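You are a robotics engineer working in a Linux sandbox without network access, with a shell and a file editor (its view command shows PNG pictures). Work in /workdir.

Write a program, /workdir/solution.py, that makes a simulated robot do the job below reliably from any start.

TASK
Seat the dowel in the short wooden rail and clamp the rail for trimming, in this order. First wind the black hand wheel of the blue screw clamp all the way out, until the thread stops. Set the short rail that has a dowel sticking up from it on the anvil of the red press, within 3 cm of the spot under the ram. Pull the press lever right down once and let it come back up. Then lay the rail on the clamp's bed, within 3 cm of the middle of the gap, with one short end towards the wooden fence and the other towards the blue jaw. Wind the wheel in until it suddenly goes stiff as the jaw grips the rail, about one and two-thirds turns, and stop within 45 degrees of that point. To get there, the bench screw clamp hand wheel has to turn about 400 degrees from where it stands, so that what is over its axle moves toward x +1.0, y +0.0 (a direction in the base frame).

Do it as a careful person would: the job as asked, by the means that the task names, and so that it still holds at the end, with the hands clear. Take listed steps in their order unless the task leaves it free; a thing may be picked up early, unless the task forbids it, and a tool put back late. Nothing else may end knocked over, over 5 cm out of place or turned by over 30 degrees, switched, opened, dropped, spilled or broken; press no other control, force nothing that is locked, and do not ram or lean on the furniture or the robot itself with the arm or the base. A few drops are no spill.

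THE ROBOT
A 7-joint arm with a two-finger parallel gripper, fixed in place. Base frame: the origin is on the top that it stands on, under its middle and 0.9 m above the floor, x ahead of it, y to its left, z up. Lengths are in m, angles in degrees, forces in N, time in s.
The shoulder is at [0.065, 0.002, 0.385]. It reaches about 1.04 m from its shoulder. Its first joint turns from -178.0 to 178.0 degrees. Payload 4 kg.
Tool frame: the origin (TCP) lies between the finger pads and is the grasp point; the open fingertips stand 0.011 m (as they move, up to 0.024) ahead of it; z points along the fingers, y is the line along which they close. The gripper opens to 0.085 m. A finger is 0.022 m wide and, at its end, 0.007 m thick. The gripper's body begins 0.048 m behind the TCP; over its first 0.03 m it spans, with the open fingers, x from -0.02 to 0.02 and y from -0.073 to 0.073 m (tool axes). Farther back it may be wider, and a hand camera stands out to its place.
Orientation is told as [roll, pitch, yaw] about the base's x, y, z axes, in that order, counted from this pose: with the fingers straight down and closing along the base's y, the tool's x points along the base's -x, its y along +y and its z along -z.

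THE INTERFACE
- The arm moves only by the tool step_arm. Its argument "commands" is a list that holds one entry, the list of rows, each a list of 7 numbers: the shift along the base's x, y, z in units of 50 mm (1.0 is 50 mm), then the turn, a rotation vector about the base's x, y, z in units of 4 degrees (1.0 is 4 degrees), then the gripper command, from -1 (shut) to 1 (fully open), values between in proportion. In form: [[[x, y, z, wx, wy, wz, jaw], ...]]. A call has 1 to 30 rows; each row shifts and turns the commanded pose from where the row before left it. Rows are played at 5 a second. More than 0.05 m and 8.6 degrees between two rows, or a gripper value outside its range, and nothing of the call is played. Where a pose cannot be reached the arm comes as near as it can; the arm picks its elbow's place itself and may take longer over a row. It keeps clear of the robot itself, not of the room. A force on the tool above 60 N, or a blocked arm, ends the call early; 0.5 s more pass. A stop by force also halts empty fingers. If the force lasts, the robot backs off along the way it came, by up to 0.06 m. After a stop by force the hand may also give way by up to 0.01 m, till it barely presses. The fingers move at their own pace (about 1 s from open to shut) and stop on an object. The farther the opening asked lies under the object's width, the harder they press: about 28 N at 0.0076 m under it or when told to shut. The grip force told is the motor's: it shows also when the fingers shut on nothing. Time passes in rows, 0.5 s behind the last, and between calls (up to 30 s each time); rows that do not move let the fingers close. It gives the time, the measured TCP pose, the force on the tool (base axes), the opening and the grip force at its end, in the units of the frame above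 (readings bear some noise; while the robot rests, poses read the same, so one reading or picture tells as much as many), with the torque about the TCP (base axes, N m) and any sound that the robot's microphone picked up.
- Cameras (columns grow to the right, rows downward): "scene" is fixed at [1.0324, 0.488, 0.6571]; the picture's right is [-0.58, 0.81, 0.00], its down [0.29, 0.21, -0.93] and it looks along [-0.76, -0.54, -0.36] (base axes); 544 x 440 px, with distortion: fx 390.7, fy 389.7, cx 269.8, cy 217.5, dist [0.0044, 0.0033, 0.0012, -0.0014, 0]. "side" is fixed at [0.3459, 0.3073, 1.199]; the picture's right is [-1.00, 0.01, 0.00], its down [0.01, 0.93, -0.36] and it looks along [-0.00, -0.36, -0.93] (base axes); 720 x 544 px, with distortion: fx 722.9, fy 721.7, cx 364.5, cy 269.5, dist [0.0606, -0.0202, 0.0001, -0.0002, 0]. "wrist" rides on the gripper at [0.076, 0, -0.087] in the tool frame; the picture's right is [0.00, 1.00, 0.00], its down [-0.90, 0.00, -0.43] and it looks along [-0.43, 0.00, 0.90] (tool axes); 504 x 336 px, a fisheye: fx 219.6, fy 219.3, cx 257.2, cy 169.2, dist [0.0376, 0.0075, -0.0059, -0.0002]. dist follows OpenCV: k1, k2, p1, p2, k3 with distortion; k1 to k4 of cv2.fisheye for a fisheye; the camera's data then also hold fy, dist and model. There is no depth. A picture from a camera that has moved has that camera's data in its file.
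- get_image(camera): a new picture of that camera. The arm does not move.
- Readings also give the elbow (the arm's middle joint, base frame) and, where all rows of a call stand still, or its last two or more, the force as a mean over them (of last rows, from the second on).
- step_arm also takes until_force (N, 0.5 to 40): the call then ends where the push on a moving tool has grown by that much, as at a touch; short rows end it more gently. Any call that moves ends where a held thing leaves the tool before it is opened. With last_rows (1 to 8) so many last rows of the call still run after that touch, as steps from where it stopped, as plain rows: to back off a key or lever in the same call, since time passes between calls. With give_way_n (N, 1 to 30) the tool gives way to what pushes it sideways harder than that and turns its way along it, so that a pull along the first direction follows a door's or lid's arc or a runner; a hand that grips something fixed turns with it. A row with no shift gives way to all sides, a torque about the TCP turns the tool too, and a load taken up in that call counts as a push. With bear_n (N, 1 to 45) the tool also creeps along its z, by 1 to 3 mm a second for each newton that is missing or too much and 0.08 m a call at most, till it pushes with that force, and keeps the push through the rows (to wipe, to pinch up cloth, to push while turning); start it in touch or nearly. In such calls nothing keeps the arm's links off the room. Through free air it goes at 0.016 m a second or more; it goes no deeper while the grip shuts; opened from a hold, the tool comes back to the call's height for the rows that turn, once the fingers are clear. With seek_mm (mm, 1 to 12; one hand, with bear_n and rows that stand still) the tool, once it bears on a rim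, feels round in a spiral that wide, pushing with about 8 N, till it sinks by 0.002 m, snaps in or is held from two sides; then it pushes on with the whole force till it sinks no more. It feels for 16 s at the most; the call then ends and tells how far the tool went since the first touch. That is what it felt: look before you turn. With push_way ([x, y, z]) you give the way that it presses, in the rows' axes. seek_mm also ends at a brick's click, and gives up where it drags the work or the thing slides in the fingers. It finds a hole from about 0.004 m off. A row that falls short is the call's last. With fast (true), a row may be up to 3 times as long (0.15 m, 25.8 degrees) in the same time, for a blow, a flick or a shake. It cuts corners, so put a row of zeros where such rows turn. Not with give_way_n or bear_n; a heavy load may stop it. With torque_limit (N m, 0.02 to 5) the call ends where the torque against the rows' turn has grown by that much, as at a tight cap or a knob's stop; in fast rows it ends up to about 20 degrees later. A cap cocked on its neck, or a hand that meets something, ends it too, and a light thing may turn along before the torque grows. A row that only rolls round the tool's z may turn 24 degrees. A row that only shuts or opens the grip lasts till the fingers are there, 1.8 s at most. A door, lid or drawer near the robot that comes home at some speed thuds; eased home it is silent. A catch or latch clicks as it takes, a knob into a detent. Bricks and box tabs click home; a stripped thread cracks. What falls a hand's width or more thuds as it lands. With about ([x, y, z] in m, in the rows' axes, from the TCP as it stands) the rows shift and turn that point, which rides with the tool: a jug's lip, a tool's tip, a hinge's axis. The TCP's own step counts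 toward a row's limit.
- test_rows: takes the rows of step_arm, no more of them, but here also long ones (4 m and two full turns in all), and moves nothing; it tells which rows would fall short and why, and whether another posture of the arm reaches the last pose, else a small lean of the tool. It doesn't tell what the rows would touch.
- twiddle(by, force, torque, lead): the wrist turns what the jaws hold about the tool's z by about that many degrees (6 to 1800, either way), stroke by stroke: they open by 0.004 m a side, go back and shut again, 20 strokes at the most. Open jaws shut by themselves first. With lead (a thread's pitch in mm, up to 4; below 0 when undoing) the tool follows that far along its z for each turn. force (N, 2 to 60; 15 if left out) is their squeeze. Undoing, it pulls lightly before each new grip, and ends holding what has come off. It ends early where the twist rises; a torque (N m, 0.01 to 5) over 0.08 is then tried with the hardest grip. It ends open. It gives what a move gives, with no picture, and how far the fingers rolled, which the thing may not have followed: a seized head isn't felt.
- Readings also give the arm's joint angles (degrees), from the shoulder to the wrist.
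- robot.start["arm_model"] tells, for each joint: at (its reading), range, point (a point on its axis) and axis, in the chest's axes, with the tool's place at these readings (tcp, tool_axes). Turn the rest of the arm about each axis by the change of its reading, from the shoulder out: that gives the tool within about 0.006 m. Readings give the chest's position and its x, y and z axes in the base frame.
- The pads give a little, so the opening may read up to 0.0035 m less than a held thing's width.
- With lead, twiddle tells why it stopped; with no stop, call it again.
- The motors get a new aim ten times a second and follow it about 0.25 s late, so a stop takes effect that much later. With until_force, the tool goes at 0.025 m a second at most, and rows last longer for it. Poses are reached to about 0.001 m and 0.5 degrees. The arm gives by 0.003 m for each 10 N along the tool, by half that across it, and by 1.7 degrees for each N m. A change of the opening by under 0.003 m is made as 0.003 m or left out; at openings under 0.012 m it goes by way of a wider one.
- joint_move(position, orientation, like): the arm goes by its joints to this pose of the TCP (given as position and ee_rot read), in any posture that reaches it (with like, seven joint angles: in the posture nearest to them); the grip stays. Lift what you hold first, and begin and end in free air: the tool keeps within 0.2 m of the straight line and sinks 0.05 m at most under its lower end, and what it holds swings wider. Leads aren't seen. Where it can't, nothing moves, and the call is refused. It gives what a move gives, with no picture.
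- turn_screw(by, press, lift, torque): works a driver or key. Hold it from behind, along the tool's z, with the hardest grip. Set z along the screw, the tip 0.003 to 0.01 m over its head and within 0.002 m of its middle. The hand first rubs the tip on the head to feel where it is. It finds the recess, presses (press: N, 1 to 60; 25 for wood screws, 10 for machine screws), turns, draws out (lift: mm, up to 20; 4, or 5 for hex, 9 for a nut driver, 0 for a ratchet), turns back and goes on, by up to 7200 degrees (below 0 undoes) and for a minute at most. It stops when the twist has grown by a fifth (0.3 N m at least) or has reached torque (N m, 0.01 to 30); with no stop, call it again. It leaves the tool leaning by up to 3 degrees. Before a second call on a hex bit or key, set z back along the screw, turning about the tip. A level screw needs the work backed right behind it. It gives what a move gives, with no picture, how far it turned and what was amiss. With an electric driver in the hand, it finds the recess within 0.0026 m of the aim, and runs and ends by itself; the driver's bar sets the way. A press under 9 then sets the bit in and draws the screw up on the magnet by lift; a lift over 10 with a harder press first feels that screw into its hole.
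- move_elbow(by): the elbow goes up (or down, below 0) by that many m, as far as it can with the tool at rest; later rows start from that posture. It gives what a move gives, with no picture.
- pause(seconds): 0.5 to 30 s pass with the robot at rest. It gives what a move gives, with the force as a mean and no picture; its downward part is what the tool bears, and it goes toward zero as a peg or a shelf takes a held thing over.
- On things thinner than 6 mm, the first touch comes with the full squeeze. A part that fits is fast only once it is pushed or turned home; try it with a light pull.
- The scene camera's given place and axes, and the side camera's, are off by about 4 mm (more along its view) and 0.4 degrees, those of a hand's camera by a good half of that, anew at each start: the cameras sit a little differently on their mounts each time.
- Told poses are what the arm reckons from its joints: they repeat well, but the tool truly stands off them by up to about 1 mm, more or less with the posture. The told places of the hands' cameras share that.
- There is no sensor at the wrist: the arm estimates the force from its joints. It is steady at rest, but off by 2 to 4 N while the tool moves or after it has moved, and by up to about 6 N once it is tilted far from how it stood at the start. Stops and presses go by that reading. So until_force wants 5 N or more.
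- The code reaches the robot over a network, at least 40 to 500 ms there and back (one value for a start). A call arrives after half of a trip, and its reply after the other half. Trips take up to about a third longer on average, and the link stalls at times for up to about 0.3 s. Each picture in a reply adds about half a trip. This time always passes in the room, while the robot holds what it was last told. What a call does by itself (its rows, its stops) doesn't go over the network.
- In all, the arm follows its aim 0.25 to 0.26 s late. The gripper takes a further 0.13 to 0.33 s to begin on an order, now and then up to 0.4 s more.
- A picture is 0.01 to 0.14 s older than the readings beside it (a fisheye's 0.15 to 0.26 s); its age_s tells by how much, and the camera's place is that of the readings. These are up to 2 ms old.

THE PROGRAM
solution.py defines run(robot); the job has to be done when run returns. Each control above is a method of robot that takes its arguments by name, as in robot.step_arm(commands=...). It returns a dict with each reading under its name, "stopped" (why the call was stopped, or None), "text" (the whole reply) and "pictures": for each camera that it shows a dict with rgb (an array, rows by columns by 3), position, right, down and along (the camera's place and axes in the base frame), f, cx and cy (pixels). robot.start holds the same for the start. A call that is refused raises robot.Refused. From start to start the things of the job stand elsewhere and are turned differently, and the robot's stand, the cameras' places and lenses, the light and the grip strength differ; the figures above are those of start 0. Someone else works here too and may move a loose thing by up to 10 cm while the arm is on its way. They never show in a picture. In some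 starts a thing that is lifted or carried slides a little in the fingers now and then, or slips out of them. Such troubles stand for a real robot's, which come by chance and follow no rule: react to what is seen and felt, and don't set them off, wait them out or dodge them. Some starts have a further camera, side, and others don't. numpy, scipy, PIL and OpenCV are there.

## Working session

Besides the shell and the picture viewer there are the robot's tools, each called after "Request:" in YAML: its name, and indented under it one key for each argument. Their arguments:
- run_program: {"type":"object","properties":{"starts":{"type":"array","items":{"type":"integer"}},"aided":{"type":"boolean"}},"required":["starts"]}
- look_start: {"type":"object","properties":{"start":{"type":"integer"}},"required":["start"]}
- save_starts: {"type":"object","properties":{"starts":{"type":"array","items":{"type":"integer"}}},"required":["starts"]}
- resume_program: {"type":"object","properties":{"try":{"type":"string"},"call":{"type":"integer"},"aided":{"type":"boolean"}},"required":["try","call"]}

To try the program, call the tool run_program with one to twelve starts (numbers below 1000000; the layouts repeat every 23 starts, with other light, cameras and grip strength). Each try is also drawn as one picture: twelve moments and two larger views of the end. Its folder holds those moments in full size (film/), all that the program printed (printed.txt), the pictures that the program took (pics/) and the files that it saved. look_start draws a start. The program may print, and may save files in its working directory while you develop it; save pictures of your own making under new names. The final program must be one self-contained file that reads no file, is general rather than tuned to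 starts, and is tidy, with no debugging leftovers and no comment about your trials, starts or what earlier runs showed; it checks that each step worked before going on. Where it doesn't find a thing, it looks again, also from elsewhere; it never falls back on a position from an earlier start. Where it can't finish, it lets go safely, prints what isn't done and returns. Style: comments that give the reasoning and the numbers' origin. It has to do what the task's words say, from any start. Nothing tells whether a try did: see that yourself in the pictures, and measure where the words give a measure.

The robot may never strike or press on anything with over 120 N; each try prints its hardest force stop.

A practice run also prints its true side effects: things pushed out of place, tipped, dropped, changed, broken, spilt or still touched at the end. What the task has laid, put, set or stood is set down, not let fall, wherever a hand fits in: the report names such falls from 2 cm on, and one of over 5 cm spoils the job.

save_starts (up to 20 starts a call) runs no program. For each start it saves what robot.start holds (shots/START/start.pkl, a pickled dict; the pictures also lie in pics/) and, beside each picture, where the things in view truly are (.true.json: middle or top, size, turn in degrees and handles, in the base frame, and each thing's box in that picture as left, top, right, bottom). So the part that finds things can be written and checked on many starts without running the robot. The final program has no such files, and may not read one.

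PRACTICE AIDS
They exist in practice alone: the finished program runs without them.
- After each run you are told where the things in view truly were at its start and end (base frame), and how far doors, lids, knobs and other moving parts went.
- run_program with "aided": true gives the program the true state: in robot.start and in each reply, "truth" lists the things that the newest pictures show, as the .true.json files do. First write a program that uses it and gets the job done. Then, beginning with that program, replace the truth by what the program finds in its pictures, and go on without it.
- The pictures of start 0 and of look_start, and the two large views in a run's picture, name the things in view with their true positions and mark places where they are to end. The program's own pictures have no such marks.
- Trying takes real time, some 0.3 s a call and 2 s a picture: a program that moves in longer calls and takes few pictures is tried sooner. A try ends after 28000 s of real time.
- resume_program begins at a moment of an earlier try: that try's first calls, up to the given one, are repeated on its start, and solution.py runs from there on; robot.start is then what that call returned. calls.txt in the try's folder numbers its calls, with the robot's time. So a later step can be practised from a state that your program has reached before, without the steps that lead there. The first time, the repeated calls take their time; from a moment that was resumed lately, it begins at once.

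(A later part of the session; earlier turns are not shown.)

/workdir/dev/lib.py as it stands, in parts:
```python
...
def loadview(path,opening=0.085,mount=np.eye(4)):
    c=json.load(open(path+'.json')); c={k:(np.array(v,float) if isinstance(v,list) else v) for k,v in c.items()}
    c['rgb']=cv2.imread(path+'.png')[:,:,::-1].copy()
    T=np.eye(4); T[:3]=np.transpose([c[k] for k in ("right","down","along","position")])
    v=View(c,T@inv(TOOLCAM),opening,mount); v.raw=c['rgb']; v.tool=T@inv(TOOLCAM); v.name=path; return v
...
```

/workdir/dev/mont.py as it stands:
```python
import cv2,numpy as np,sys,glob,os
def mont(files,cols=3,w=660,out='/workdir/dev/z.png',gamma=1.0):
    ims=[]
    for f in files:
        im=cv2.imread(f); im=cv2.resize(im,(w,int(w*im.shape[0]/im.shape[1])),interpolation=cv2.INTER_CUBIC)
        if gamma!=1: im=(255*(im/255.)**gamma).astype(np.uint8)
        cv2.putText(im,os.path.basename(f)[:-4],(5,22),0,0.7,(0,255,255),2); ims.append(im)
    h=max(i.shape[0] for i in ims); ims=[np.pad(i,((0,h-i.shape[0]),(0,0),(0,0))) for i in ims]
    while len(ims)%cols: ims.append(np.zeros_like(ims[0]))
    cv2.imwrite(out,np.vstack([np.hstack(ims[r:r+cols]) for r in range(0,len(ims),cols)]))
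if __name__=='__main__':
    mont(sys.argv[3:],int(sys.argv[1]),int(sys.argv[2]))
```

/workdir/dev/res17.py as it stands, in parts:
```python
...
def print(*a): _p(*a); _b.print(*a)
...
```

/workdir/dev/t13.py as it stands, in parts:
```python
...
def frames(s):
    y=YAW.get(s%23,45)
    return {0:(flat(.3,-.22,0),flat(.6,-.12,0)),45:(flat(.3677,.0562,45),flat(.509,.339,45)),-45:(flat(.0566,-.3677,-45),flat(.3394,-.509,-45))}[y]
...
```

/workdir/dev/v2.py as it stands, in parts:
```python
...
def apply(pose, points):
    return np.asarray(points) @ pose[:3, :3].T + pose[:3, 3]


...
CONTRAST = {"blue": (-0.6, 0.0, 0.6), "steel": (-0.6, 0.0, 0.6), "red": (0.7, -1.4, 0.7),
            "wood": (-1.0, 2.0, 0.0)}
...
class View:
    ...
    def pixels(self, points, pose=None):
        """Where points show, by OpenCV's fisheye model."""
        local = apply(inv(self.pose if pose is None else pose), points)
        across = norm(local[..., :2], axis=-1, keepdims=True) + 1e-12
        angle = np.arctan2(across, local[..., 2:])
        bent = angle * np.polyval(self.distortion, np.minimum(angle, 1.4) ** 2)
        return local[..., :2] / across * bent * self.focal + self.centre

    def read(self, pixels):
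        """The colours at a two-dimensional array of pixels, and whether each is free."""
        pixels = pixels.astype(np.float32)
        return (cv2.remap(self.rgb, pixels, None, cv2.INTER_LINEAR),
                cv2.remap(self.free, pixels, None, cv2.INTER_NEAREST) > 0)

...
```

Request:
run_program:
  starts: [1012,1013,1014,1015,1016,1017,1018,1019,1020,1021,1022,1023]

```text
start 1012: the program ran to its end; ended at 29 s after 15 calls; force stops 0; side effects: none; picture: runs/018_start1012/film.png
truly, at the start (base frame, m): bench screw clamp hand wheel middle [0.297, 0.142, 0.04], turned to 400.0 degrees (shut 0.0, open 1800.0); rail with a started dowel middle [0.474, -0.128, 0.015], turned 90.0 degrees; press anvil top [0.6, -0.12, 0.03], turned 180.0 degrees; dowel press lever middle [0.551, -0.165, 0.348], turned to -0.0 degrees (shut 0.0, open 100.0); clamp bed top [0.3, -0.165, 0.018], turned 180.0 degrees
truly, at the end (base frame, m): bench screw clamp hand wheel middle [0.297, 0.142, 0.04], turned to 400.0 degrees (shut 0.0, open 1800.0); rail with a started dowel middle [0.474, -0.128, 0.015], turned 90.0 degrees; press anvil top [0.6, -0.12, 0.03], turned 180.0 degrees; dowel press lever middle [0.551, -0.165, 0.348], turned to -0.0 degrees (shut 0.0, open 100.0); clamp bed top [0.3, -0.165, 0.018], turned 180.0 degrees
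truly, parts that move: bench screw clamp hand wheel turns from 0 (shut) to 1800 (open) degrees: 400 at the start, 400 to 400 on the way, 400 at the end; dowel press lever turns from 0 (shut) to 100 (open) degrees: -0 at the start, -0 to -0 on the way, -0 at the end; dowel press ram slides from 0 (shut) to 56 (open) mm: -0 at the start, -0 to -0 on the way, -0 at the end
Stopped: the press is not to be seen. Not done: find the clamp and the press; wind the wheel out; seat the dowel in the press; clamp the rail

start 1013: the program ran to its end; ended at 492 s after 285 calls; force stops 0; side effects: none; picture: runs/018_start1013/film.png
truly, at the start (base frame, m): bench screw clamp hand wheel middle [0.297, 0.142, 0.04], turned to 400.0 degrees (shut 0.0, open 1800.0); rail with a started dowel middle [0.56, 0.045, 0.015], turned 90.0 degrees; press anvil top [0.6, -0.12, 0.03], turned 180.0 degrees; dowel press lever middle [0.551, -0.165, 0.348], turned to -0.0 degrees (shut 0.0, open 100.0); clamp bed top [0.3, -0.165, 0.018], turned 180.0 degrees; tile levelling wedge middle [0.162, -0.481, 0.516], turned 177.0 degrees; mending plate middle [0.164, -0.485, 0.436], turned 179.0 degrees; second left screw drawer middle [0.146, -0.515, 0.525], slid to 0.0 (shut 0.0, open 0.125); top left screw drawer middle [0.146, -0.515, 0.598], slid to 0.0 (shut 0.0, open 0.125); third left screw drawer middle [0.146, -0.515, 0.452], slid to 0.0 (shut 0.0, open 0.125); lag screw middle [0.164, -0.485, 0.369], turned 177.0 degrees; brass cabinet knob middle [0.061, -0.469, 0.521], turned -162.0 degrees; dowel press ram middle [0.6, -0.12, 0.22], slid to -0.0 (shut 0.0, open 0.056); magnetic catch middle [0.052, -0.462, 0.441], turned 179.0 degrees; lag screw middle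 [0.128, -0.485, 0.369], turned -178.0 degrees; bottom left screw drawer middle [0.146, -0.515, 0.379], slid to 0.0 (shut 0.0, open 0.125)
truly, at the end (base frame, m): bench screw clamp hand wheel middle [0.302, 0.138, 0.045], turned to 602.5 degrees (shut 0.0, open 1800.0); rail with a started dowel middle [0.308, -0.165, 0.033], turned 90.0 degrees; press anvil top [0.6, -0.12, 0.03], turned 180.0 degrees; dowel press lever middle [0.551, -0.165, 0.348], turned to -0.0 degrees (shut 0.0, open 100.0); clamp bed top [0.3, -0.165, 0.018], turned 180.0 degrees; beech dowel middle [0.308, -0.165, 0.039], slid to 0.016 (shut 0.0, open 0.016); bench screw clamp jaw middle [0.3, -0.053, 0.039], slid to 0.0134 (shut 0.0, open 0.04); pine block with wet glue on its edge middle [0.3, -0.4, 0.019], turned 0.0 degrees; dowel press ram middle [0.6, -0.12, 0.22], slid to 0.0 (shut 0.0, open 0.056); plain pine block middle [0.3, -0.5, 0.019], turned 0.0 degrees; lag screw middle [0.164, -0.485, 0.369], turned 177.0 degrees; lag screw middle [0.128, -0.485, 0.369], turned -178.0 degrees
truly, parts that move: bench screw clamp hand wheel turns from 0 (shut) to 1800 (open) degrees: 400 at the start, 0 to 603 on the way, 602.5 at the end; dowel press lever turns from 0 (shut) to 100 (open) degrees: -0 at the start, -0 to 79.7 on the way, -0 at the end; second left screw drawer slides from 0 (shut) to 125 (open) mm: 0 at the start, 0 to 0 on the way, 0 at the end; top left screw drawer slides from 0 (shut) to 125 (open) mm: 0 at the start, 0 to 0 on the way, 0 at the end; third left screw drawer slides from 0 (shut) to 125 (open) mm: 0 at the start, 0 to 0 on the way, 0 at the end; dowel press ram slides from 0 (shut) to 56 (open) mm: -0 at the start, -0 to 44.6 on the way, 0 at the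 end; bottom left screw drawer slides from 0 (shut) to 125 (open) mm: 0 at the start, 0 to 0 on the way, 0 at the end; beech dowel slides from 0 (shut) to 16 (open) mm: 0 at the start, 0 to 16 on the way, 16 at the end
The wheel is wound out to its stop.
The rail lies under the ram.
The dowel is pressed home and the lever is back up.
The rail has slipped out of the fingers.
The hand touched something.
The rail has slipped out of the fingers.
The rail has slipped out of the fingers.
The rail has slipped out of the fingers.
The rail lies in the clamp's gap.
The rail is clamped; the wheel went stiff after 599 degrees.
Done.

start 1014: the program ran to its end; ended at 428 s after 250 calls; force stops 0; side effects: none; picture: runs/018_start1014/film.png
truly, at the start (base frame, m): bench screw clamp hand wheel middle [0.11, 0.311, 0.04], turned to 400.0 degrees (shut 0.0, open 1800.0); rail with a started dowel middle [0.415, 0.217, 0.015], turned 135.0 degrees; press anvil top [0.509, 0.339, 0.03], turned -135.0 degrees; dowel press lever middle [0.506, 0.272, 0.348], turned to -0.0 degrees (shut 0.0, open 100.0); clamp bed top [0.329, 0.095, 0.018], turned -135.0 degrees; dowel press ram middle [0.509, 0.339, 0.22], slid to -0.0 (shut 0.0, open 0.056)
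truly, at the end (base frame, m): bench screw clamp hand wheel middle [0.116, 0.311, 0.045], turned to 603.0 degrees (shut 0.0, open 1800.0); rail with a started dowel middle [0.335, 0.102, 0.033], turned 135.0 degrees; press anvil top [0.509, 0.339, 0.03], turned -135.0 degrees; dowel press lever middle [0.506, 0.272, 0.348], turned to -0.0 degrees (shut 0.0, open 100.0); clamp bed top [0.329, 0.095, 0.018], turned -135.0 degrees; beech dowel middle [0.335, 0.102, 0.039], slid to 0.016 (shut 0.0, open 0.016); bench screw clamp jaw middle [0.249, 0.175, 0.039], slid to 0.0134 (shut 0.0, open 0.04); pine block with wet glue on its edge middle [0.495, -0.071, 0.019], turned 45.0 degrees; dowel press ram middle [0.509, 0.339, 0.22], slid to 0.0 (shut 0.0, open 0.056); plain pine block middle [0.566, -0.142, 0.019], turned 45.0 degrees; lag screw middle [0.433, -0.252, 0.369], turned -133.0 degrees
truly, parts that move: bench screw clamp hand wheel turns from 0 (shut) to 1800 (open) degrees: 400 at the start, -0 to 603.1 on the way, 603 at the end; dowel press lever turns from 0 (shut) to 100 (open) degrees: -0 at the start, -0 to 79.6 on the way, -0 at the end; dowel press ram slides from 0 (shut) to 56 (open) mm: -0 at the start, -0 to 44.6 on the way, 0 at the end; beech dowel slides from 0 (shut) to 16 (open) mm: 0 at the start, 0 to 16 on the way, 16 at the end; bench screw clamp jaw slides from 0 (shut) to 40 (open) mm: 8.9 at the start, 0 to 13.4 on the way, 13.4 at the end
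The wheel is wound out to its stop.
The rail has slipped out of the fingers.
The rail lies under the ram.
The dowel is pressed home and the lever is back up.
The rail lies in the clamp's gap.
The rail is clamped; the wheel went stiff after 601 degrees.
Done.

start 1015: the program ran to its end; ended at 382 s after 232 calls; force stops 0; side effects: none; picture: runs/018_start1015/film.png
truly, at the start (base frame, m): bench screw clamp hand wheel middle [0.11, 0.311, 0.04], turned to 400.0 degrees (shut 0.0, open 1800.0); rail with a started dowel middle [0.371, 0.383, 0.015], turned 135.0 degrees; press anvil top [0.509, 0.339, 0.03], turned -135.0 degrees; dowel press lever middle [0.506, 0.272, 0.348], turned to -0.0 degrees (shut 0.0, open 100.0); clamp bed top [0.329, 0.095, 0.018], turned -135.0 degrees; tile levelling wedge middle [0.455, -0.225, 0.516], turned -138.0 degrees; mending plate middle [0.46, -0.227, 0.436], turned -136.0 degrees; top left screw drawer middle [0.467, -0.261, 0.598], slid to 0.0 (shut 0.0, open 0.125); second left screw drawer middle [0.467, -0.261, 0.525], slid to 0.0 (shut 0.0, open 0.125)
truly, at the end (base frame, m): bench screw clamp hand wheel middle [0.116, 0.311, 0.045], turned to 602.9 degrees (shut 0.0, open 1800.0); rail with a started dowel middle [0.335, 0.102, 0.033], turned 135.0 degrees; press anvil top [0.509, 0.339, 0.03], turned -135.0 degrees; dowel press lever middle [0.506, 0.272, 0.348], turned to -0.0 degrees (shut 0.0, open 100.0); clamp bed top [0.329, 0.095, 0.018], turned -135.0 degrees; beech dowel middle [0.335, 0.102, 0.039], slid to 0.016 (shut 0.0, open 0.016); bench screw clamp jaw middle [0.249, 0.175, 0.039], slid to 0.0134 (shut 0.0, open 0.04); pine block with wet glue on its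 edge middle [0.495, -0.071, 0.019], turned 45.0 degrees; dowel press ram middle [0.509, 0.339, 0.22], slid to 0.0 (shut 0.0, open 0.056); plain pine block middle [0.566, -0.141, 0.019], turned 45.0 degrees
truly, parts that move: bench screw clamp hand wheel turns from 0 (shut) to 1800 (open) degrees: 400 at the start, -0 to 603.3 on the way, 602.9 at the end; dowel press lever turns from 0 (shut) to 100 (open) degrees: -0 at the start, -0 to 79.6 on the way, -0 at the end; top left screw drawer slides from 0 (shut) to 125 (open) mm: 0 at the start, 0 to 0 on the way, 0 at the end; second left screw drawer slides from 0 (shut) to 125 (open) mm: 0 at the start, 0 to 0 on the way, 0 at the end; dowel press ram slides from 0 (shut) to 56 (open) mm: -0 at the start, -0 to 44.6 on the way, 0 at the end; beech dowel slides from 0 (shut) to 16 (open) mm: 0 at the start, 0 to 16 on the way, 16 at the end; bench screw clamp jaw slides from 0 (shut) to 40 (open) mm: 8.9 at the start, 0 to 13.4 on the way, 13.4 at the end
The wheel is wound out to its stop.
The rail lies under the ram.
The dowel is pressed home and the lever is back up.
The hand touched something.
The rail lies in the clamp's gap.
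The rail is clamped; the wheel went stiff after 601 degrees.
Done.

start 1016: the program ran to its end; ended at 385 s after 224 calls; force stops 0; side effects: none; picture: runs/018_start1016/film.png
truly, at the start (base frame, m): bench screw clamp hand wheel middle [0.11, 0.311, 0.04], turned to 400.0 degrees (shut 0.0, open 1800.0); rail with a started dowel middle [0.51, 0.534, 0.015], turned 135.0 degrees; press anvil top [0.509, 0.339, 0.03], turned -135.0 degrees; dowel press lever middle [0.506, 0.272, 0.348], turned to -0.0 degrees (shut 0.0, open 100.0); clamp bed top [0.329, 0.095, 0.018], turned -135.0 degrees; dowel press ram middle [0.509, 0.339, 0.22], slid to -0.0 (shut 0.0, open 0.056)
truly, at the end (base frame, m): bench screw clamp hand wheel middle [0.116, 0.311, 0.045], turned to 603.8 degrees (shut 0.0, open 1800.0); rail with a started dowel middle [0.336, 0.102, 0.033], turned 135.0 degrees; press anvil top [0.509, 0.339, 0.03], turned -135.0 degrees; dowel press lever middle [0.506, 0.272, 0.348], turned to -0.0 degrees (shut 0.0, open 100.0); clamp bed top [0.329, 0.095, 0.018], turned -135.0 degrees; beech dowel middle [0.336, 0.102, 0.039], slid to 0.016 (shut 0.0, open 0.016); bench screw clamp jaw middle [0.249, 0.175, 0.039], slid to 0.0134 (shut 0.0, open 0.04); pine block with wet glue on its edge middle [0.495, -0.071, 0.019], turned 45.0 degrees; dowel press ram middle [0.509, 0.339, 0.22], slid to 0.0 (shut 0.0, open 0.056); plain pine block middle [0.566, -0.142, 0.019], turned 45.0 degrees; lag screw middle [0.433, -0.252, 0.369], turned -133.0 degrees
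truly, parts that move: bench screw clamp hand wheel turns from 0 (shut) to 1800 (open) degrees: 400 at the start, -0 to 603.8 on the way, 603.8 at the end; dowel press lever turns from 0 (shut) to 100 (open) degrees: -0 at the start, -0 to 79.6 on the way, -0 at the end; dowel press ram slides from 0 (shut) to 56 (open) mm: -0 at the start, -0 to 44.6 on the way, 0 at the end; beech dowel slides from 0 (shut) to 16 (open) mm: 0 at the start, 0 to 16 on the way, 16 at the end; bench screw clamp jaw slides from 0 (shut) to 40 (open) mm: 8.9 at the start, 0 to 13.4 on the way, 13.4 at the end; disc sander stop key slides from 0 (shut) to 4 (open) mm: -0 at the start, -0 to -0 on the way, -0 at the end; disc sander start key slides from 0 (shut) to 4 (open) mm: -0 at the start, -0 to -0 on the way, -0 at the end
The wheel is wound out to its stop.
The rail lies under the ram.
The dowel is pressed home and the lever is back up.
The rail lies in the clamp's gap.
The rail is clamped; the wheel went stiff after 601 degrees.
Done.

start 1017: the program ran to its end; ended at 445 s after 219 calls; force stops 0; side effects: none; picture: runs/018_start1017/film.png
truly, at the start (base frame, m): bench screw clamp hand wheel middle [0.11, 0.311, 0.04], turned to 400.0 degrees (shut 0.0, open 1800.0); rail with a started dowel middle [0.568, 0.488, 0.015], turned 135.0 degrees; press anvil top [0.509, 0.339, 0.03], turned -135.0 degrees; dowel press lever middle [0.506, 0.272, 0.348], turned to -0.0 degrees (shut 0.0, open 100.0); clamp bed top [0.329, 0.095, 0.018], turned -135.0 degrees
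truly, at the end (base frame, m): bench screw clamp hand wheel middle [0.116, 0.311, 0.045], turned to 603.7 degrees (shut 0.0, open 1800.0); rail with a started dowel middle [0.335, 0.101, 0.033], turned 135.0 degrees; press anvil top [0.509, 0.339, 0.03], turned -135.0 degrees; dowel press lever middle [0.506, 0.272, 0.348], turned to -0.0 degrees (shut 0.0, open 100.0); clamp bed top [0.329, 0.095, 0.018], turned -135.0 degrees; beech dowel middle [0.335, 0.101, 0.039], slid to 0.016 (shut 0.0, open 0.016); bench screw clamp jaw middle [0.249, 0.175, 0.039], slid to 0.0134 (shut 0.0, open 0.04); pine block with wet glue on its edge middle [0.495, -0.071, 0.019], turned 45.0 degrees; dowel press ram middle [0.509, 0.339, 0.22], slid to 0.0 (shut 0.0, open 0.056); plain pine block middle [0.566, -0.142, 0.019], turned 45.0 degrees; lag screw middle [0.458, -0.227, 0.369], turned -138.0 degrees; lag screw middle [0.433, -0.252, 0.369], turned -133.0 degrees
truly, parts that move: bench screw clamp hand wheel turns from 0 (shut) to 1800 (open) degrees: 400 at the start, 0 to 603.7 on the way, 603.7 at the end; dowel press lever turns from 0 (shut) to 100 (open) degrees: -0 at the start, -0 to 79.6 on the way, -0 at the end; dowel press ram slides from 0 (shut) to 56 (open) mm: -0 at the start, -0 to 44.6 on the way, 0 at the end; beech dowel slides from 0 (shut) to 16 (open) mm: 0 at the start, 0 to 16 on the way, 16 at the end; bench screw clamp jaw slides from 0 (shut) to 40 (open) mm: 8.9 at the start, 0 to 13.4 on the way, 13.4 at the end; disc sander abrasive disc turns from 0 (shut) to 360 (open) degrees: 0 at the start, 0 to 0 on the way, 0 at the end; disc sander stop key slides from 0 (shut) to 4 (open) mm: -0 at the start, -0 to -0 on the way, -0 at the end; disc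 sander start key slides from 0 (shut) to 4 (open) mm: -0 at the start, -0 to -0 on the way, -0 at the end
The wheel is wound out to its stop.
The rail has slipped out of the fingers.
The rail lies under the ram.
The dowel is pressed home and the lever is back up.
The rail lies in the clamp's gap.
The rail is clamped; the wheel went stiff after 603 degrees.
Done.

start 1018: the program ran to its end; ended at 410 s after 224 calls; force stops 0; side effects: none; picture: runs/018_start1018/film.png
truly, at the start (base frame, m): bench screw clamp hand wheel middle [0.11, 0.311, 0.04], turned to 400.0 degrees (shut 0.0, open 1800.0); rail with a started dowel middle [0.41, 0.263, 0.015], turned 135.0 degrees; press anvil top [0.509, 0.339, 0.03], turned -135.0 degrees; dowel press lever middle [0.506, 0.272, 0.348], turned to -0.0 degrees (shut 0.0, open 100.0); clamp bed top [0.329, 0.095, 0.018], turned -135.0 degrees
truly, at the end (base frame, m): bench screw clamp hand wheel middle [0.116, 0.311, 0.045], turned to 601.9 degrees (shut 0.0, open 1800.0); rail with a started dowel middle [0.336, 0.102, 0.033], turned 135.0 degrees; press anvil top [0.509, 0.339, 0.03], turned -135.0 degrees; dowel press lever middle [0.506, 0.272, 0.348], turned to -0.0 degrees (shut 0.0, open 100.0); clamp bed top [0.329, 0.095, 0.018], turned -135.0 degrees; beech dowel middle [0.336, 0.102, 0.039], slid to 0.016 (shut 0.0, open 0.016); bench screw clamp jaw middle [0.249, 0.175, 0.039], slid to 0.0134 (shut 0.0, open 0.04); pine block with wet glue on its edge middle [0.495, -0.071, 0.019], turned 45.0 degrees; dowel press ram middle [0.509, 0.339, 0.22], slid to 0.0 (shut 0.0, open 0.056); plain pine block middle [0.566, -0.142, 0.019], turned 45.0 degrees; lag screw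 middle [0.458, -0.227, 0.369], turned -138.0 degrees; lag screw middle [0.433, -0.252, 0.369], turned -133.0 degrees
truly, parts that move: bench screw clamp hand wheel turns from 0 (shut) to 1800 (open) degrees: 400 at the start, 0 to 602.4 on the way, 601.9 at the end; dowel press lever turns from 0 (shut) to 100 (open) degrees: -0 at the start, -0 to 79.6 on the way, -0 at the end; dowel press ram slides from 0 (shut) to 56 (open) mm: -0 at the start, -0 to 44.6 on the way, 0 at the end; beech dowel slides from 0 (shut) to 16 (open) mm: 0 at the start, 0 to 16 on the way, 16 at the end; bench screw clamp jaw slides from 0 (shut) to 40 (open) mm: 8.9 at the start, 0 to 13.4 on the way, 13.4 at the end
The wheel is wound out to its stop.
The rail lies under the ram.
The dowel is pressed home and the lever is back up.
The rail lies in the clamp's gap.
The rail is clamped; the wheel went stiff after 600 degrees.
Done.

start 1019: the program ran to its end; ended at 409 s after 202 calls; force stops 0; side effects: none; picture: runs/018_start1019/film.png
truly, at the start (base frame, m): bench screw clamp hand wheel middle [0.297, 0.142, 0.04], turned to 400.0 degrees (shut 0.0, open 1800.0); rail with a started dowel middle [0.636, 0.009, 0.015], turned 90.0 degrees; press anvil top [0.6, -0.12, 0.03], turned 180.0 degrees; dowel press lever middle [0.551, -0.165, 0.348], turned to -0.0 degrees (shut 0.0, open 100.0); clamp bed top [0.3, -0.165, 0.018], turned 180.0 degrees; dowel press ram middle [0.6, -0.12, 0.22], slid to -0.0 (shut 0.0, open 0.056)
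truly, at the end (base frame, m): bench screw clamp hand wheel middle [0.302, 0.138, 0.045], turned to 603.2 degrees (shut 0.0, open 1800.0); rail with a started dowel middle [0.309, -0.165, 0.033], turned 90.0 degrees; press anvil top [0.6, -0.12, 0.03], turned 180.0 degrees; dowel press lever middle [0.551, -0.165, 0.348], turned to -0.0 degrees (shut 0.0, open 100.0); clamp bed top [0.3, -0.165, 0.018], turned 180.0 degrees; beech dowel middle [0.309, -0.165, 0.039], slid to 0.016 (shut 0.0, open 0.016); bench screw clamp jaw middle [0.3, -0.053, 0.039], slid to 0.0134 (shut 0.0, open 0.04); pine block with wet glue on its edge middle [0.3, -0.4, 0.019], turned 0.0 degrees; dowel press ram middle [0.6, -0.12, 0.22], slid to 0.0 (shut 0.0, open 0.056); plain pine block middle [0.3, -0.5, 0.019], turned 0.0 degrees; lag screw middle [0.128, -0.485, 0.369], turned -178.0 degrees
truly, parts that move: bench screw clamp hand wheel turns from 0 (shut) to 1800 (open) degrees: 400 at the start, 0 to 603.2 on the way, 603.2 at the end; dowel press lever turns from 0 (shut) to 100 (open) degrees: -0 at the start, -0 to 79.7 on the way, -0 at the end; dowel press ram slides from 0 (shut) to 56 (open) mm: -0 at the start, -0 to 44.6 on the way, 0 at the end; beech dowel slides from 0 (shut) to 16 (open) mm: 0 at the start, 0 to 16 on the way, 16 at the end; bench screw clamp jaw slides from 0 (shut) to 40 (open) mm: 8.9 at the start, 0 to 13.4 on the way, 13.4 at the end
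The wheel is wound out to its stop.
The rail lies under the ram.
The dowel is pressed home and the lever is back up.
The rail lies in the clamp's gap.
The rail is clamped; the wheel went stiff after 601 degrees.
Done.

start 1020: the program ran to its end; ended at 401 s after 216 calls; force stops 0; side effects: none; picture: runs/018_start1020/film.png
truly, at the start (base frame, m): bench screw clamp hand wheel middle [0.297, 0.142, 0.04], turned to 400.0 degrees (shut 0.0, open 1800.0); rail with a started dowel middle [0.392, 0.068, 0.015], turned 90.0 degrees; press anvil top [0.6, -0.12, 0.03], turned 180.0 degrees; dowel press lever middle [0.551, -0.165, 0.348], turned to -0.0 degrees (shut 0.0, open 100.0); clamp bed top [0.3, -0.165, 0.018], turned 180.0 degrees
truly, at the end (base frame, m): bench screw clamp hand wheel middle [0.302, 0.138, 0.045], turned to 603.2 degrees (shut 0.0, open 1800.0); rail with a started dowel middle [0.307, -0.165, 0.033], turned 90.0 degrees; press anvil top [0.6, -0.12, 0.03], turned 180.0 degrees; dowel press lever middle [0.551, -0.165, 0.348], turned to -0.0 degrees (shut 0.0, open 100.0); clamp bed top [0.3, -0.165, 0.018], turned 180.0 degrees; beech dowel middle [0.307, -0.165, 0.039], slid to 0.016 (shut 0.0, open 0.016); bench screw clamp jaw middle [0.3, -0.053, 0.039], slid to 0.0134 (shut 0.0, open 0.04); pine block with wet glue on its edge middle [0.3, -0.4, 0.019], turned 0.0 degrees; dowel press ram middle [0.6, -0.12, 0.22], slid to 0.0 (shut 0.0, open 0.056); plain pine block middle [0.3, -0.5, 0.019], turned 0.0 degrees; lag screw middle [0.164, -0.485, 0.369], turned 177.0 degrees
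truly, parts that move: bench screw clamp hand wheel turns from 0 (shut) to 1800 (open) degrees: 400 at the start, 0 to 603.6 on the way, 603.2 at the end; dowel press lever turns from 0 (shut) to 100 (open) degrees: -0 at the start, -0 to 79.7 on the way, -0 at the end; dowel press ram slides from 0 (shut) to 56 (open) mm: -0 at the start, -0 to 44.6 on the way, 0 at the end; beech dowel slides from 0 (shut) to 16 (open) mm: 0 at the start, 0 to 16 on the way, 16 at the end; bench screw clamp jaw slides from 0 (shut) to 40 (open) mm: 8.9 at the start, 0 to 13.4 on the way, 13.4 at the end
The wheel is wound out to its stop.
The rail lies under the ram.
The dowel is pressed home and the lever is back up.
The rail lies in the clamp's gap.
The rail is clamped; the wheel went stiff after 601 degrees.
Done.

start 1021: the program ran to its end; ended at 358 s after 200 calls; force stops 0; side effects: none; picture: runs/018_start1021/film.png
truly, at the start (base frame, m): bench screw clamp hand wheel middle [0.311, -0.109, 0.04], turned to 400.0 degrees (shut 0.0, open 1800.0); rail with a started dowel middle [0.48, -0.449, 0.015], turned 45.0 degrees; press anvil top [0.34, -0.509, 0.03], turned 135.0 degrees; dowel press lever middle [0.273, -0.506, 0.348], turned to -0.0 degrees (shut 0.0, open 100.0); clamp bed top [0.096, -0.329, 0.018], turned 135.0 degrees; dowel press ram middle [0.34, -0.509, 0.22], slid to -0.0 (shut 0.0, open 0.056); tile levelling wedge middle [-0.225, -0.455, 0.516], turned 132.0 degrees
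truly, at the end (base frame, m): bench screw clamp hand wheel middle [0.311, -0.116, 0.045], turned to 602.8 degrees (shut 0.0, open 1800.0); rail with a started dowel middle [0.103, -0.336, 0.033], turned 45.0 degrees; press anvil top [0.34, -0.509, 0.03], turned 135.0 degrees; dowel press lever middle [0.273, -0.506, 0.348], turned to -0.0 degrees (shut 0.0, open 100.0); clamp bed top [0.096, -0.329, 0.018], turned 135.0 degrees; beech dowel middle [0.103, -0.336, 0.039], slid to 0.016 (shut 0.0, open 0.016); bench screw clamp jaw middle [0.175, -0.249, 0.039], slid to 0.0134 (shut 0.0, open 0.04); pine block with wet glue on its edge middle [-0.071, -0.495, 0.019], turned -45.0 degrees; dowel press ram middle [0.34, -0.509, 0.22], slid to 0.0 (shut 0.0, open 0.056); plain pine block middle [-0.141, -0.566, 0.019], turned -45.0 degrees; lag screw middle [-0.227, -0.458, 0.369], turned 132.0 degrees
truly, parts that move: bench screw clamp hand wheel turns from 0 (shut) to 1800 (open) degrees: 400 at the start, -0 to 603.1 on the way, 602.8 at the end; dowel press lever turns from 0 (shut) to 100 (open) degrees: -0 at the start, -0 to 79.7 on the way, -0 at the end; dowel press ram slides from 0 (shut) to 56 (open) mm: -0 at the start, -0 to 44.6 on the way, 0 at the end; beech dowel slides from 0 (shut) to 16 (open) mm: 0 at the start, 0 to 16 on the way, 16 at the end; bench screw clamp jaw slides from 0 (shut) to 40 (open) mm: 8.9 at the start, 0 to 13.4 on the way, 13.4 at the end
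The wheel is wound out to its stop.
The rail lies under the ram.
The dowel is pressed home and the lever is back up.
The rail lies in the clamp's gap.
The rail is clamped; the wheel went stiff after 600 degrees.
Done.

start 1022: the program ran to its end; ended at 442 s after 268 calls; force stops 0; side effects: none; picture: runs/018_start1022/film.png
truly, at the start (base frame, m): bench screw clamp hand wheel middle [0.11, 0.311, 0.04], turned to 400.0 degrees (shut 0.0, open 1800.0); rail with a started dowel middle [0.596, 0.466, 0.015], turned 135.0 degrees; press anvil top [0.509, 0.339, 0.03], turned -135.0 degrees; dowel press lever middle [0.506, 0.272, 0.348], turned to -0.0 degrees (shut 0.0, open 100.0); clamp bed top [0.329, 0.095, 0.018], turned -135.0 degrees
truly, at the end (base frame, m): bench screw clamp hand wheel middle [0.116, 0.311, 0.045], turned to 603.0 degrees (shut 0.0, open 1800.0); rail with a started dowel middle [0.336, 0.102, 0.033], turned 135.0 degrees; press anvil top [0.509, 0.339, 0.03], turned -135.0 degrees; dowel press lever middle [0.506, 0.272, 0.348], turned to -0.0 degrees (shut 0.0, open 100.0); clamp bed top [0.329, 0.095, 0.018], turned -135.0 degrees; beech dowel middle [0.336, 0.102, 0.039], slid to 0.016 (shut 0.0, open 0.016); bench screw clamp jaw middle [0.249, 0.175, 0.039], slid to 0.0134 (shut 0.0, open 0.04); pine block with wet glue on its edge middle [0.495, -0.071, 0.019], turned 45.0 degrees; dowel press ram middle [0.509, 0.339, 0.22], slid to 0.0 (shut 0.0, open 0.056); plain pine block middle [0.566, -0.142, 0.019], turned 45.0 degrees; lag screw middle [0.458, -0.227, 0.369], turned -138.0 degrees; lag screw middle [0.433, -0.252, 0.369], turned -133.0 degrees
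truly, parts that move: bench screw clamp hand wheel turns from 0 (shut) to 1800 (open) degrees: 400 at the start, -0 to 603.3 on the way, 603 at the end; dowel press lever turns from 0 (shut) to 100 (open) degrees: -0 at the start, -0 to 79.6 on the way, -0 at the end; dowel press ram slides from 0 (shut) to 56 (open) mm: -0 at the start, -0 to 44.6 on the way, 0 at the end; beech dowel slides from 0 (shut) to 16 (open) mm: 0 at the start, 0 to 16 on the way, 16 at the end; bench screw clamp jaw slides from 0 (shut) to 40 (open) mm: 8.9 at the start, 0 to 13.4 on the way, 13.4 at the end; disc sander stop key slides from 0 (shut) to 4 (open) mm: -0 at the start, -0 to -0 on the way, -0 at the end; disc sander start key slides from 0 (shut) to 4 (open) mm: -0 at the start, -0 to -0 on the way, -0 at the end; disc sander abrasive disc turns from 0 (shut) to 360 (open) degrees: 0 at the start, 0 to 0 on the way, 0 at the end
The wheel is wound out to its stop.
The rail has slipped out of the fingers.
The rail lies under the ram.
The dowel is pressed home and the lever is back up.
The rail has slipped out of the fingers.
The rail lies in the clamp's gap.
The rail is clamped; the wheel went stiff after 601 degrees.
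Done.

start 1023: the program ran to its end; ended at 392 s after 230 calls; force stops 0; side effects: none; picture: runs/018_start1023/film.png
truly, at the start (base frame, m): bench screw clamp hand wheel middle [0.11, 0.311, 0.04], turned to 400.0 degrees (shut 0.0, open 1800.0); rail with a started dowel middle [0.593, 0.459, 0.015], turned 135.0 degrees; press anvil top [0.509, 0.339, 0.03], turned -135.0 degrees; dowel press lever middle [0.506, 0.272, 0.348], turned to -0.0 degrees (shut 0.0, open 100.0); clamp bed top [0.329, 0.095, 0.018], turned -135.0 degrees
truly, at the end (base frame, m): bench screw clamp hand wheel middle [0.116, 0.311, 0.045], turned to 603.3 degrees (shut 0.0, open 1800.0); rail with a started dowel middle [0.336, 0.102, 0.033], turned 135.0 degrees; press anvil top [0.509, 0.339, 0.03], turned -135.0 degrees; dowel press lever middle [0.506, 0.272, 0.348], turned to -0.0 degrees (shut 0.0, open 100.0); clamp bed top [0.329, 0.095, 0.018], turned -135.0 degrees; beech dowel middle [0.336, 0.102, 0.039], slid to 0.016 (shut 0.0, open 0.016); bench screw clamp jaw middle [0.249, 0.175, 0.039], slid to 0.0134 (shut 0.0, open 0.04); pine block with wet glue on its edge middle [0.495, -0.071, 0.019], turned 45.0 degrees; dowel press ram middle [0.509, 0.339, 0.22], slid to 0.0 (shut 0.0, open 0.056); plain pine block middle [0.566, -0.142, 0.019], turned 45.0 degrees; lag screw middle [0.458, -0.227, 0.369], turned -138.0 degrees; lag screw middle [0.433, -0.252, 0.369], turned -133.0 degrees
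truly, parts that move: bench screw clamp hand wheel turns from 0 (shut) to 1800 (open) degrees: 400 at the start, -0 to 603.5 on the way, 603.3 at the end; dowel press lever turns from 0 (shut) to 100 (open) degrees: -0 at the start, -0 to 79.7 on the way, -0 at the end; dowel press ram slides from 0 (shut) to 56 (open) mm: -0 at the start, -0 to 44.6 on the way, 0 at the end; beech dowel slides from 0 (shut) to 16 (open) mm: 0 at the start, 0 to 16 on the way, 16 at the end; bench screw clamp jaw slides from 0 (shut) to 40 (open) mm: 8.9 at the start, 0 to 13.4 on the way, 13.4 at the end; disc sander stop key slides from 0 (shut) to 4 (open) mm: -0 at the start, -0 to -0 on the way, -0 at the end; disc sander start key slides from 0 (shut) to 4 (open) mm: -0 at the start, -0 to -0 on the way, -0 at the end; disc sander abrasive disc turns from 0 (shut) to 360 (open) degrees: 0 at the start, 0 to 0 on the way, 0 at the end
The wheel is wound out to its stop.
The rail lies under the ram.
The dowel is pressed home and the lever is back up.
The rail lies in the clamp's gap.
The rail is clamped; the wheel went stiff after 601 degrees.
Done.
```

```bash
cd /workdir/dev && cat ../runs/018_start1012/calls.txt; python3 mont.py 3 520 ../runs/018_start1012/pics/*wrist.png ../runs/018_start1012/pics/000_scene.png; cat t13.py
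```

```text
1 1.7 s step_arm
2 5.9 s joint_move
3 7.0 s pause
4 7.1 s get_image
5 10.4 s joint_move
6 11.5 s pause
7 11.6 s get_image
8 16.4 s joint_move
9 17.4 s pause
10 17.5 s get_image
11 22.1 s joint_move
12 23.2 s pause
13 23.2 s get_image
14 27.2 s step_arm
15 28.5 s step_arm
from lib import *
import sys,time,pickle,re
from multiprocessing import Pool
cv2.setNumThreads(1)
def one(V,build,col,hs,true):
    t=time.time(); G=search_fixture(V,build,col,hs); R=[]
    for g in G:
        p=flat(*fit(V, lambda v: build(flat(*v)), g, (0.02, 0.02, 5), [], (12, 8, 6, 4, 3, 2)))
        R.append((support(V,build(p),[]),apart(p,true),g))
    good=[r for r in R if r[1][0]<.012 and r[1][1]<2.5]; bad=[r for r in R if not(r[1][0]<.012 and r[1][1]<2.5)]
    b=max(good,default=None,key=lambda r:r[0][0])
    return f"{col} n={len(G)} good={len(good)} {'' if b is None else (round(b[0][0],2),b[0][1],round(b[1][0]*1000,1),round(b[1][1],1))} bad={max([round(r[0][0],2) for r in bad],default=0)} t={time.time()-t:.1f}".replace('np.float64','')
def truth(s):
    T=json.load(open(f'/workdir/shots/{s%23}/pics/000_scene.true.json')) if False else None
YAW={**{k:0 for k in (0,1,7,8,12,21)},9:-45,13:-45}
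def frames(s):
    y=YAW.get(s%23,45)
    return {0:(flat(.3,-.22,0),flat(.6,-.12,0)),45:(flat(.3677,.0562,45),flat(.509,.339,45)),-45:(flat(.0566,-.3677,-45),flat(.3394,-.509,-45))}[y]
def dorun(d):
    s=int(d.split('start')[-1]); c,p=frames(s)
    fs=sorted(glob.glob(d+'/pics/*_wrist.json')); V=[loadview(f[:-5]) for f in fs[:2]]
    o=d.split('/')[-1]+' '+one(V[:1],lambda f: clamp_parts(f,400),'blue',.05,c)
    if len(V)>1: o+=' | '+one(V,press_parts,'red',.025,p)
    return o
def doshot(s):
    c,p=frames(s); f=glob.glob(f'/workdir/shots/{s}/pics/*_wrist.json')[0]; V=[loadview(f[:-5])]
    return f'{s} '+one(V,lambda f: clamp_parts(f,400),'blue',.05,c)+' | '+one(V,press_parts,'red',.025,p)
if __name__=='__main__':
    with Pool(2) as P:
        if sys.argv[1]=='shots': R=P.map(doshot,range(40))
        else: R=P.map(dorun,sorted(glob.glob('/workdir/runs/'+sys.argv[1])))
    print('\n'.join(R))
```

View /workdir/dev/z.png

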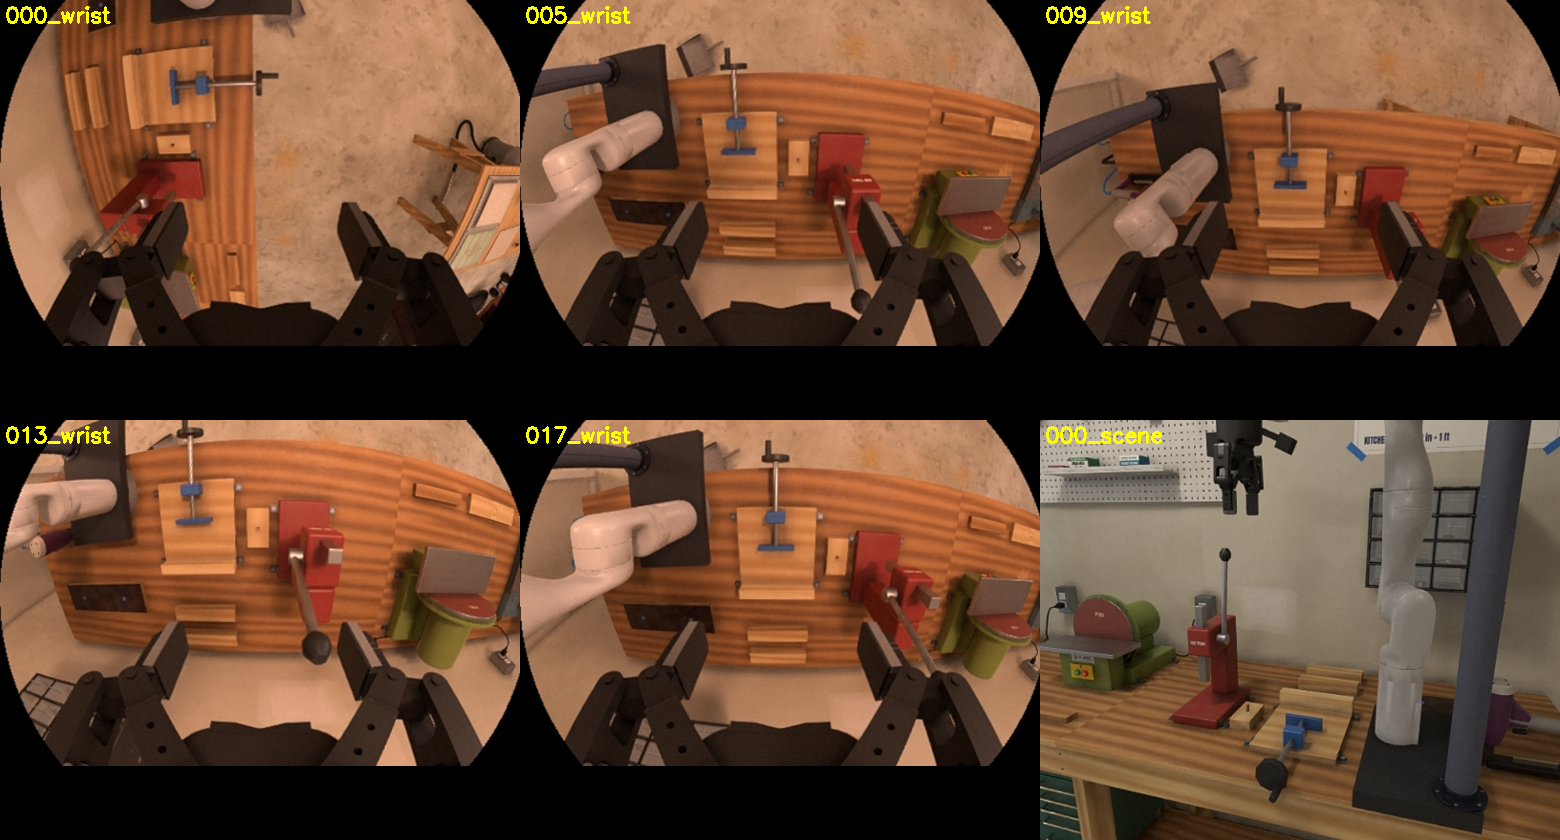

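```bash
cd /workdir/dev && cat lib.py; python3 t13.py '018_start1012'; cat > t16.py <<'E'
from lib import *
from t13 import frames
def cols(f,s):
    V=loadview(f); c,p=frames(s); out={}
    def at(fr,xs,ys,z):
        g=apply(fr,np.dstack(np.meshgrid(np.linspace(*xs,12),np.linspace(*ys,12),[z])).reshape(12,12,3))
        col,free=V.read(V.pixels(g)); 
        return np.median(col[free],0) if free.sum()>20 else np.full(3,np.nan)
    out['bench']=at(c,(.12,.3),(.2,.32),0); out['red']=at(p,(-.06,.06),(.03,.06),.03); out['blue']=at(c,(-.018,.018),(.197,.213),.066); out['bed']=at(c,(.06,.1),(.02,.2),.018)
    out['body']=np.median(V.rgb[305:330,215:300].reshape(-1,3),0)
    return out
if __name__=='__main__':
  for d in sorted(glob.glob('/workdir/runs/01[78]*')):
    s=int(d.split('start')[-1]); o=cols(sorted(glob.glob(d+'/pics/*_wrist.json'))[1][:-5],s)
    sh=lambda k,c: o[k]@CONTRAST[c]/(o[k].mean()+10)
    print(s,*[f'{k}{v.round().astype(int)}' for k,v in o.items()],f"red: bench {sh('bench','red'):.2f} paint {sh('red','red'):.2f} blue: bed {sh('bed','blue'):.2f} paint {sh('blue','blue'):.2f}")
E
python3 t16.py
```

```text
import json, glob, cv2, numpy as np
exec(''.join(open(f).read() for f in sorted(glob.glob('/workdir/dev/src/*.py'))))
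np.set_printoptions(precision=4,suppress=True,linewidth=180)
TOOLCAM=np.eye(4); TOOLCAM[:3]=np.transpose([[0,1,0],[-.9029,0,-.4299],[-.4299,0,.9029],[.076,0,-.087]])
def loadview(path,opening=0.085,mount=np.eye(4)):
    c=json.load(open(path+'.json')); c={k:(np.array(v,float) if isinstance(v,list) else v) for k,v in c.items()}
    c['rgb']=cv2.imread(path+'.png')[:,:,::-1].copy()
    T=np.eye(4); T[:3]=np.transpose([c[k] for k in ("right","down","along","position")])
    v=View(c,T@inv(TOOLCAM),opening,mount); v.raw=c['rgb']; v.tool=T@inv(TOOLCAM); v.name=path; return v
def draw(v,parts=(),others=(),k=2,mask=True,reach=3):
    im=cv2.resize(v.raw[:,:,::-1],None,fx=k,fy=k,interpolation=cv2.INTER_CUBIC).copy()
    if mask:
        cs,_=cv2.findContours(cv2.resize(v.free,None,fx=k,fy=k,interpolation=cv2.INTER_NEAREST).astype(np.uint8),cv2.RETR_LIST,cv2.CHAIN_APPROX_NONE); cv2.drawContours(im,cs,-1,(255,255,0),1)
    parts=list(parts)
    for _,i,m in matches([v],parts,list(others),reach):
        for u,w,o in zip(v.pixels(apply(parts[i].pose,m.points)),m.weights,m.offsets):
            cv2.circle(im,tuple(np.round((u+.5)*k-.5).astype(int).tolist()),1,(0,255,0) if w>.5 and abs(o)<1.5 else (255,0,255),-1)
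    cv2.putText(im,'/'.join(v.name.split('/')[-3::2]),(5,18),0,0.55,(0,255,255),1)
    return im
def sheet(ims,cols,out='/workdir/dev/z.png'):
    ims=list(ims)
    while len(ims)%cols: ims.append(np.zeros_like(ims[0]))
    cv2.imwrite(out,np.vstack([np.hstack(ims[r:r+cols]) for r in range(0,len(ims),cols)]))
018_start1012 blue n=5 good=2 ((0.89), 389, (6.3), (0.0)) bad=0.29 t=0.9 | red n=10 good=0  bad=0.33 t=1.4
1000 bench[154 116  84] red[136  61  60] blue[ 60  93 155] bed[174 144 105] body[35 35 35] red: bench 0.03 paint 0.54 blue: bed -0.28 paint 0.50
1001 bench[145 105  70] red[123  55  48] blue[ 57  85 130] bed[164 129  84] body[37 36 34] red: bench 0.03 paint 0.51 blue: bed -0.35 paint 0.43
1002 bench[143 100  62] red[128  54  45] blue[ 55  81 119] bed[164 128  80] body[33 30 25] red: bench 0.03 paint 0.54 blue: bed -0.38 paint 0.41
1003 bench[135  98  61] red[120  53  44] blue[ 53  82 120] bed[159 127  79] body[35 34 30] red: bench -0.00 paint 0.50 blue: bed -0.36 paint 0.42
1004 bench[123  86  55] red[107  44  38] blue[ 47  71 108] bed[140 106  68] body[20 18 14] red: bench 0.04 paint 0.55 blue: bed -0.37 paint 0.43
1005 bench[112  82  55] red[97 42 39] blue[ 43  66 100] bed[127 101  67] body[32 32 29] red: bench 0.02 paint 0.53 blue: bed -0.33 paint 0.42
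1006 bench[126  97  68] red[114  52  49] blue[ 51  80 130] bed[147 122  83] body[29 29 26] red: bench 0.01 paint 0.51 blue: bed -0.30 paint 0.49
1007 bench[163 117  82] red[140  62  58] blue[ 65  95 150] bed[184 144  97] body[34 31 28] red: bench 0.05 paint 0.54 blue: bed -0.34 paint 0.45
1008 bench[148 109  73] red[132  59  54] blue[ 59  89 140] bed[171 138  93] body[29 28 26] red: bench 0.02 paint 0.52 blue: bed -0.33 paint 0.46
1009 bench[157 115  73] red[143  62  53] blue[ 64  96 142] bed[182 145  92] body[35 33 28] red: bench -0.00 paint 0.53 blue: bed -0.36 paint 0.42
1010 bench[140 109  76] red[118  55  52] blue[ 56  93 150] bed[158 136  96] body[36 37 35] red: bench -0.01 paint 0.50 blue: bed -0.27 paint 0.52
1011 bench[169 116  71] red[150  61  51] blue[ 69  96 137] bed[194 145  89] body[40 35 29] red: bench 0.05 paint 0.57 blue: bed -0.41 paint 0.36
1012 bench[173  95  53] red[150  49  36] blue[71 77 98] bed[196 119  66] body[40 27 19] red: bench 0.21 paint 0.70 blue: bed -0.57 paint 0.18
1013 bench[148 110  73] red[130  58  53] blue[ 57  87 136] bed[168 136  90] body[33 31 29] red: bench 0.02 paint 0.51 blue: bed -0.33 paint 0.46
1014 bench[169 119  77] red[148  65  56] blue[ 67  98 144] bed[190 145  94] body[37 34 30] red: bench 0.04 paint 0.52 blue: bed -0.37 paint 0.41
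1015 bench[151 107  70] red[134  56  49] blue[ 61  88 130] bed[172 135  86] body[33 31 27] red: bench 0.04 paint 0.55 blue: bed -0.37 paint 0.41
1016 bench[127  90  62] red[108  47  43] blue[ 49  75 120] bed[144 113  78] body[25 23 21] red: bench 0.05 paint 0.53 blue: bed -0.33 paint 0.47
1017 bench[130  94  64] red[115  50  45] blue[ 51  80 126] bed[149 120  81] body[29 27 24] red: bench 0.03 paint 0.53 blue: bed -0.32 paint 0.47
1018 bench[166 124  83] red[147  66  60] blue[ 66 100 154] bed[192 154 105] body[29 27 25] red: bench 0.01 paint 0.52 blue: bed -0.33 paint 0.45
1019 bench[171 127  89] red[151  68  64] blue[ 68 103 167] bed[193 156 110] body[29 27 25] red: bench 0.03 paint 0.53 blue: bed -0.31 paint 0.48
1020 bench[135  94  61] red[119  50  43] blue[ 54  79 119] bed[154 116  75] body[26 24 21] red: bench 0.06 paint 0.54 blue: bed -0.38 paint 0.41
1021 bench[169 121  74] red[150  65  54] blue[ 63  94 134] bed[189 147  92] body[38 36 31] red: bench 0.01 paint 0.52 blue: bed -0.38 paint 0.40
1022 bench[132  96  61] red[115  51  43] blue[ 51  78 116] bed[153 122  77] body[26 25 22] red: bench 0.00 paint 0.50 blue: bed -0.36 paint 0.43
1023 bench[122  91  58] red[107  48  42] blue[ 48  75 112] bed[143 117  75] body[33 34 31] red: bench -0.01 paint 0.48 blue: bed -0.34 paint 0.43
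```

Request:
save_starts:
  starts: [200,201,202,203,204,205,206,207,208,209,210,211,212,213,214,215,216,217,218,219]

```text
shots/200: start.pkl, pics/000_scene.true.json, pics/000_wrist.true.json, pics/000_side.true.json
shots/201: start.pkl, pics/000_scene.true.json, pics/000_wrist.true.json, pics/000_side.true.json
shots/202: start.pkl, pics/000_scene.true.json, pics/000_wrist.true.json, pics/000_side.true.json
shots/203: start.pkl, pics/000_scene.true.json, pics/000_wrist.true.json, pics/000_side.true.json
shots/204: start.pkl, pics/000_scene.true.json, pics/000_wrist.true.json, pics/000_side.true.json
shots/205: start.pkl, pics/000_scene.true.json, pics/000_wrist.true.json, pics/000_side.true.json
shots/206: start.pkl, pics/000_scene.true.json, pics/000_wrist.true.json, pics/000_side.true.json
shots/207: start.pkl, pics/000_scene.true.json, pics/000_wrist.true.json, pics/000_side.true.json
shots/208: start.pkl, pics/000_scene.true.json, pics/000_wrist.true.json, pics/000_side.true.json
shots/209: start.pkl, pics/000_scene.true.json, pics/000_wrist.true.json, pics/000_side.true.json
shots/210: start.pkl, pics/000_scene.true.json, pics/000_wrist.true.json, pics/000_side.true.json
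shots/211: start.pkl, pics/000_scene.true.json, pics/000_wrist.true.json, pics/000_side.true.json
shots/212: start.pkl, pics/000_scene.true.json, pics/000_wrist.true.json, pics/000_side.true.json
shots/213: start.pkl, pics/000_scene.true.json, pics/000_wrist.true.json, pics/000_side.true.json
shots/214: start.pkl, pics/000_scene.true.json, pics/000_wrist.true.json, pics/000_side.true.json
shots/215: start.pkl, pics/000_scene.true.json, pics/000_wrist.true.json, pics/000_side.true.json
shots/216: start.pkl, pics/000_scene.true.json, pics/000_wrist.true.json, pics/000_side.true.json
shots/217: start.pkl, pics/000_scene.true.json, pics/000_wrist.true.json, pics/000_side.true.json
shots/218: start.pkl, pics/000_scene.true.json, pics/000_wrist.true.json, pics/000_side.true.json
shots/219: start.pkl, pics/000_scene.true.json, pics/000_wrist.true.json, pics/000_side.true.json
```

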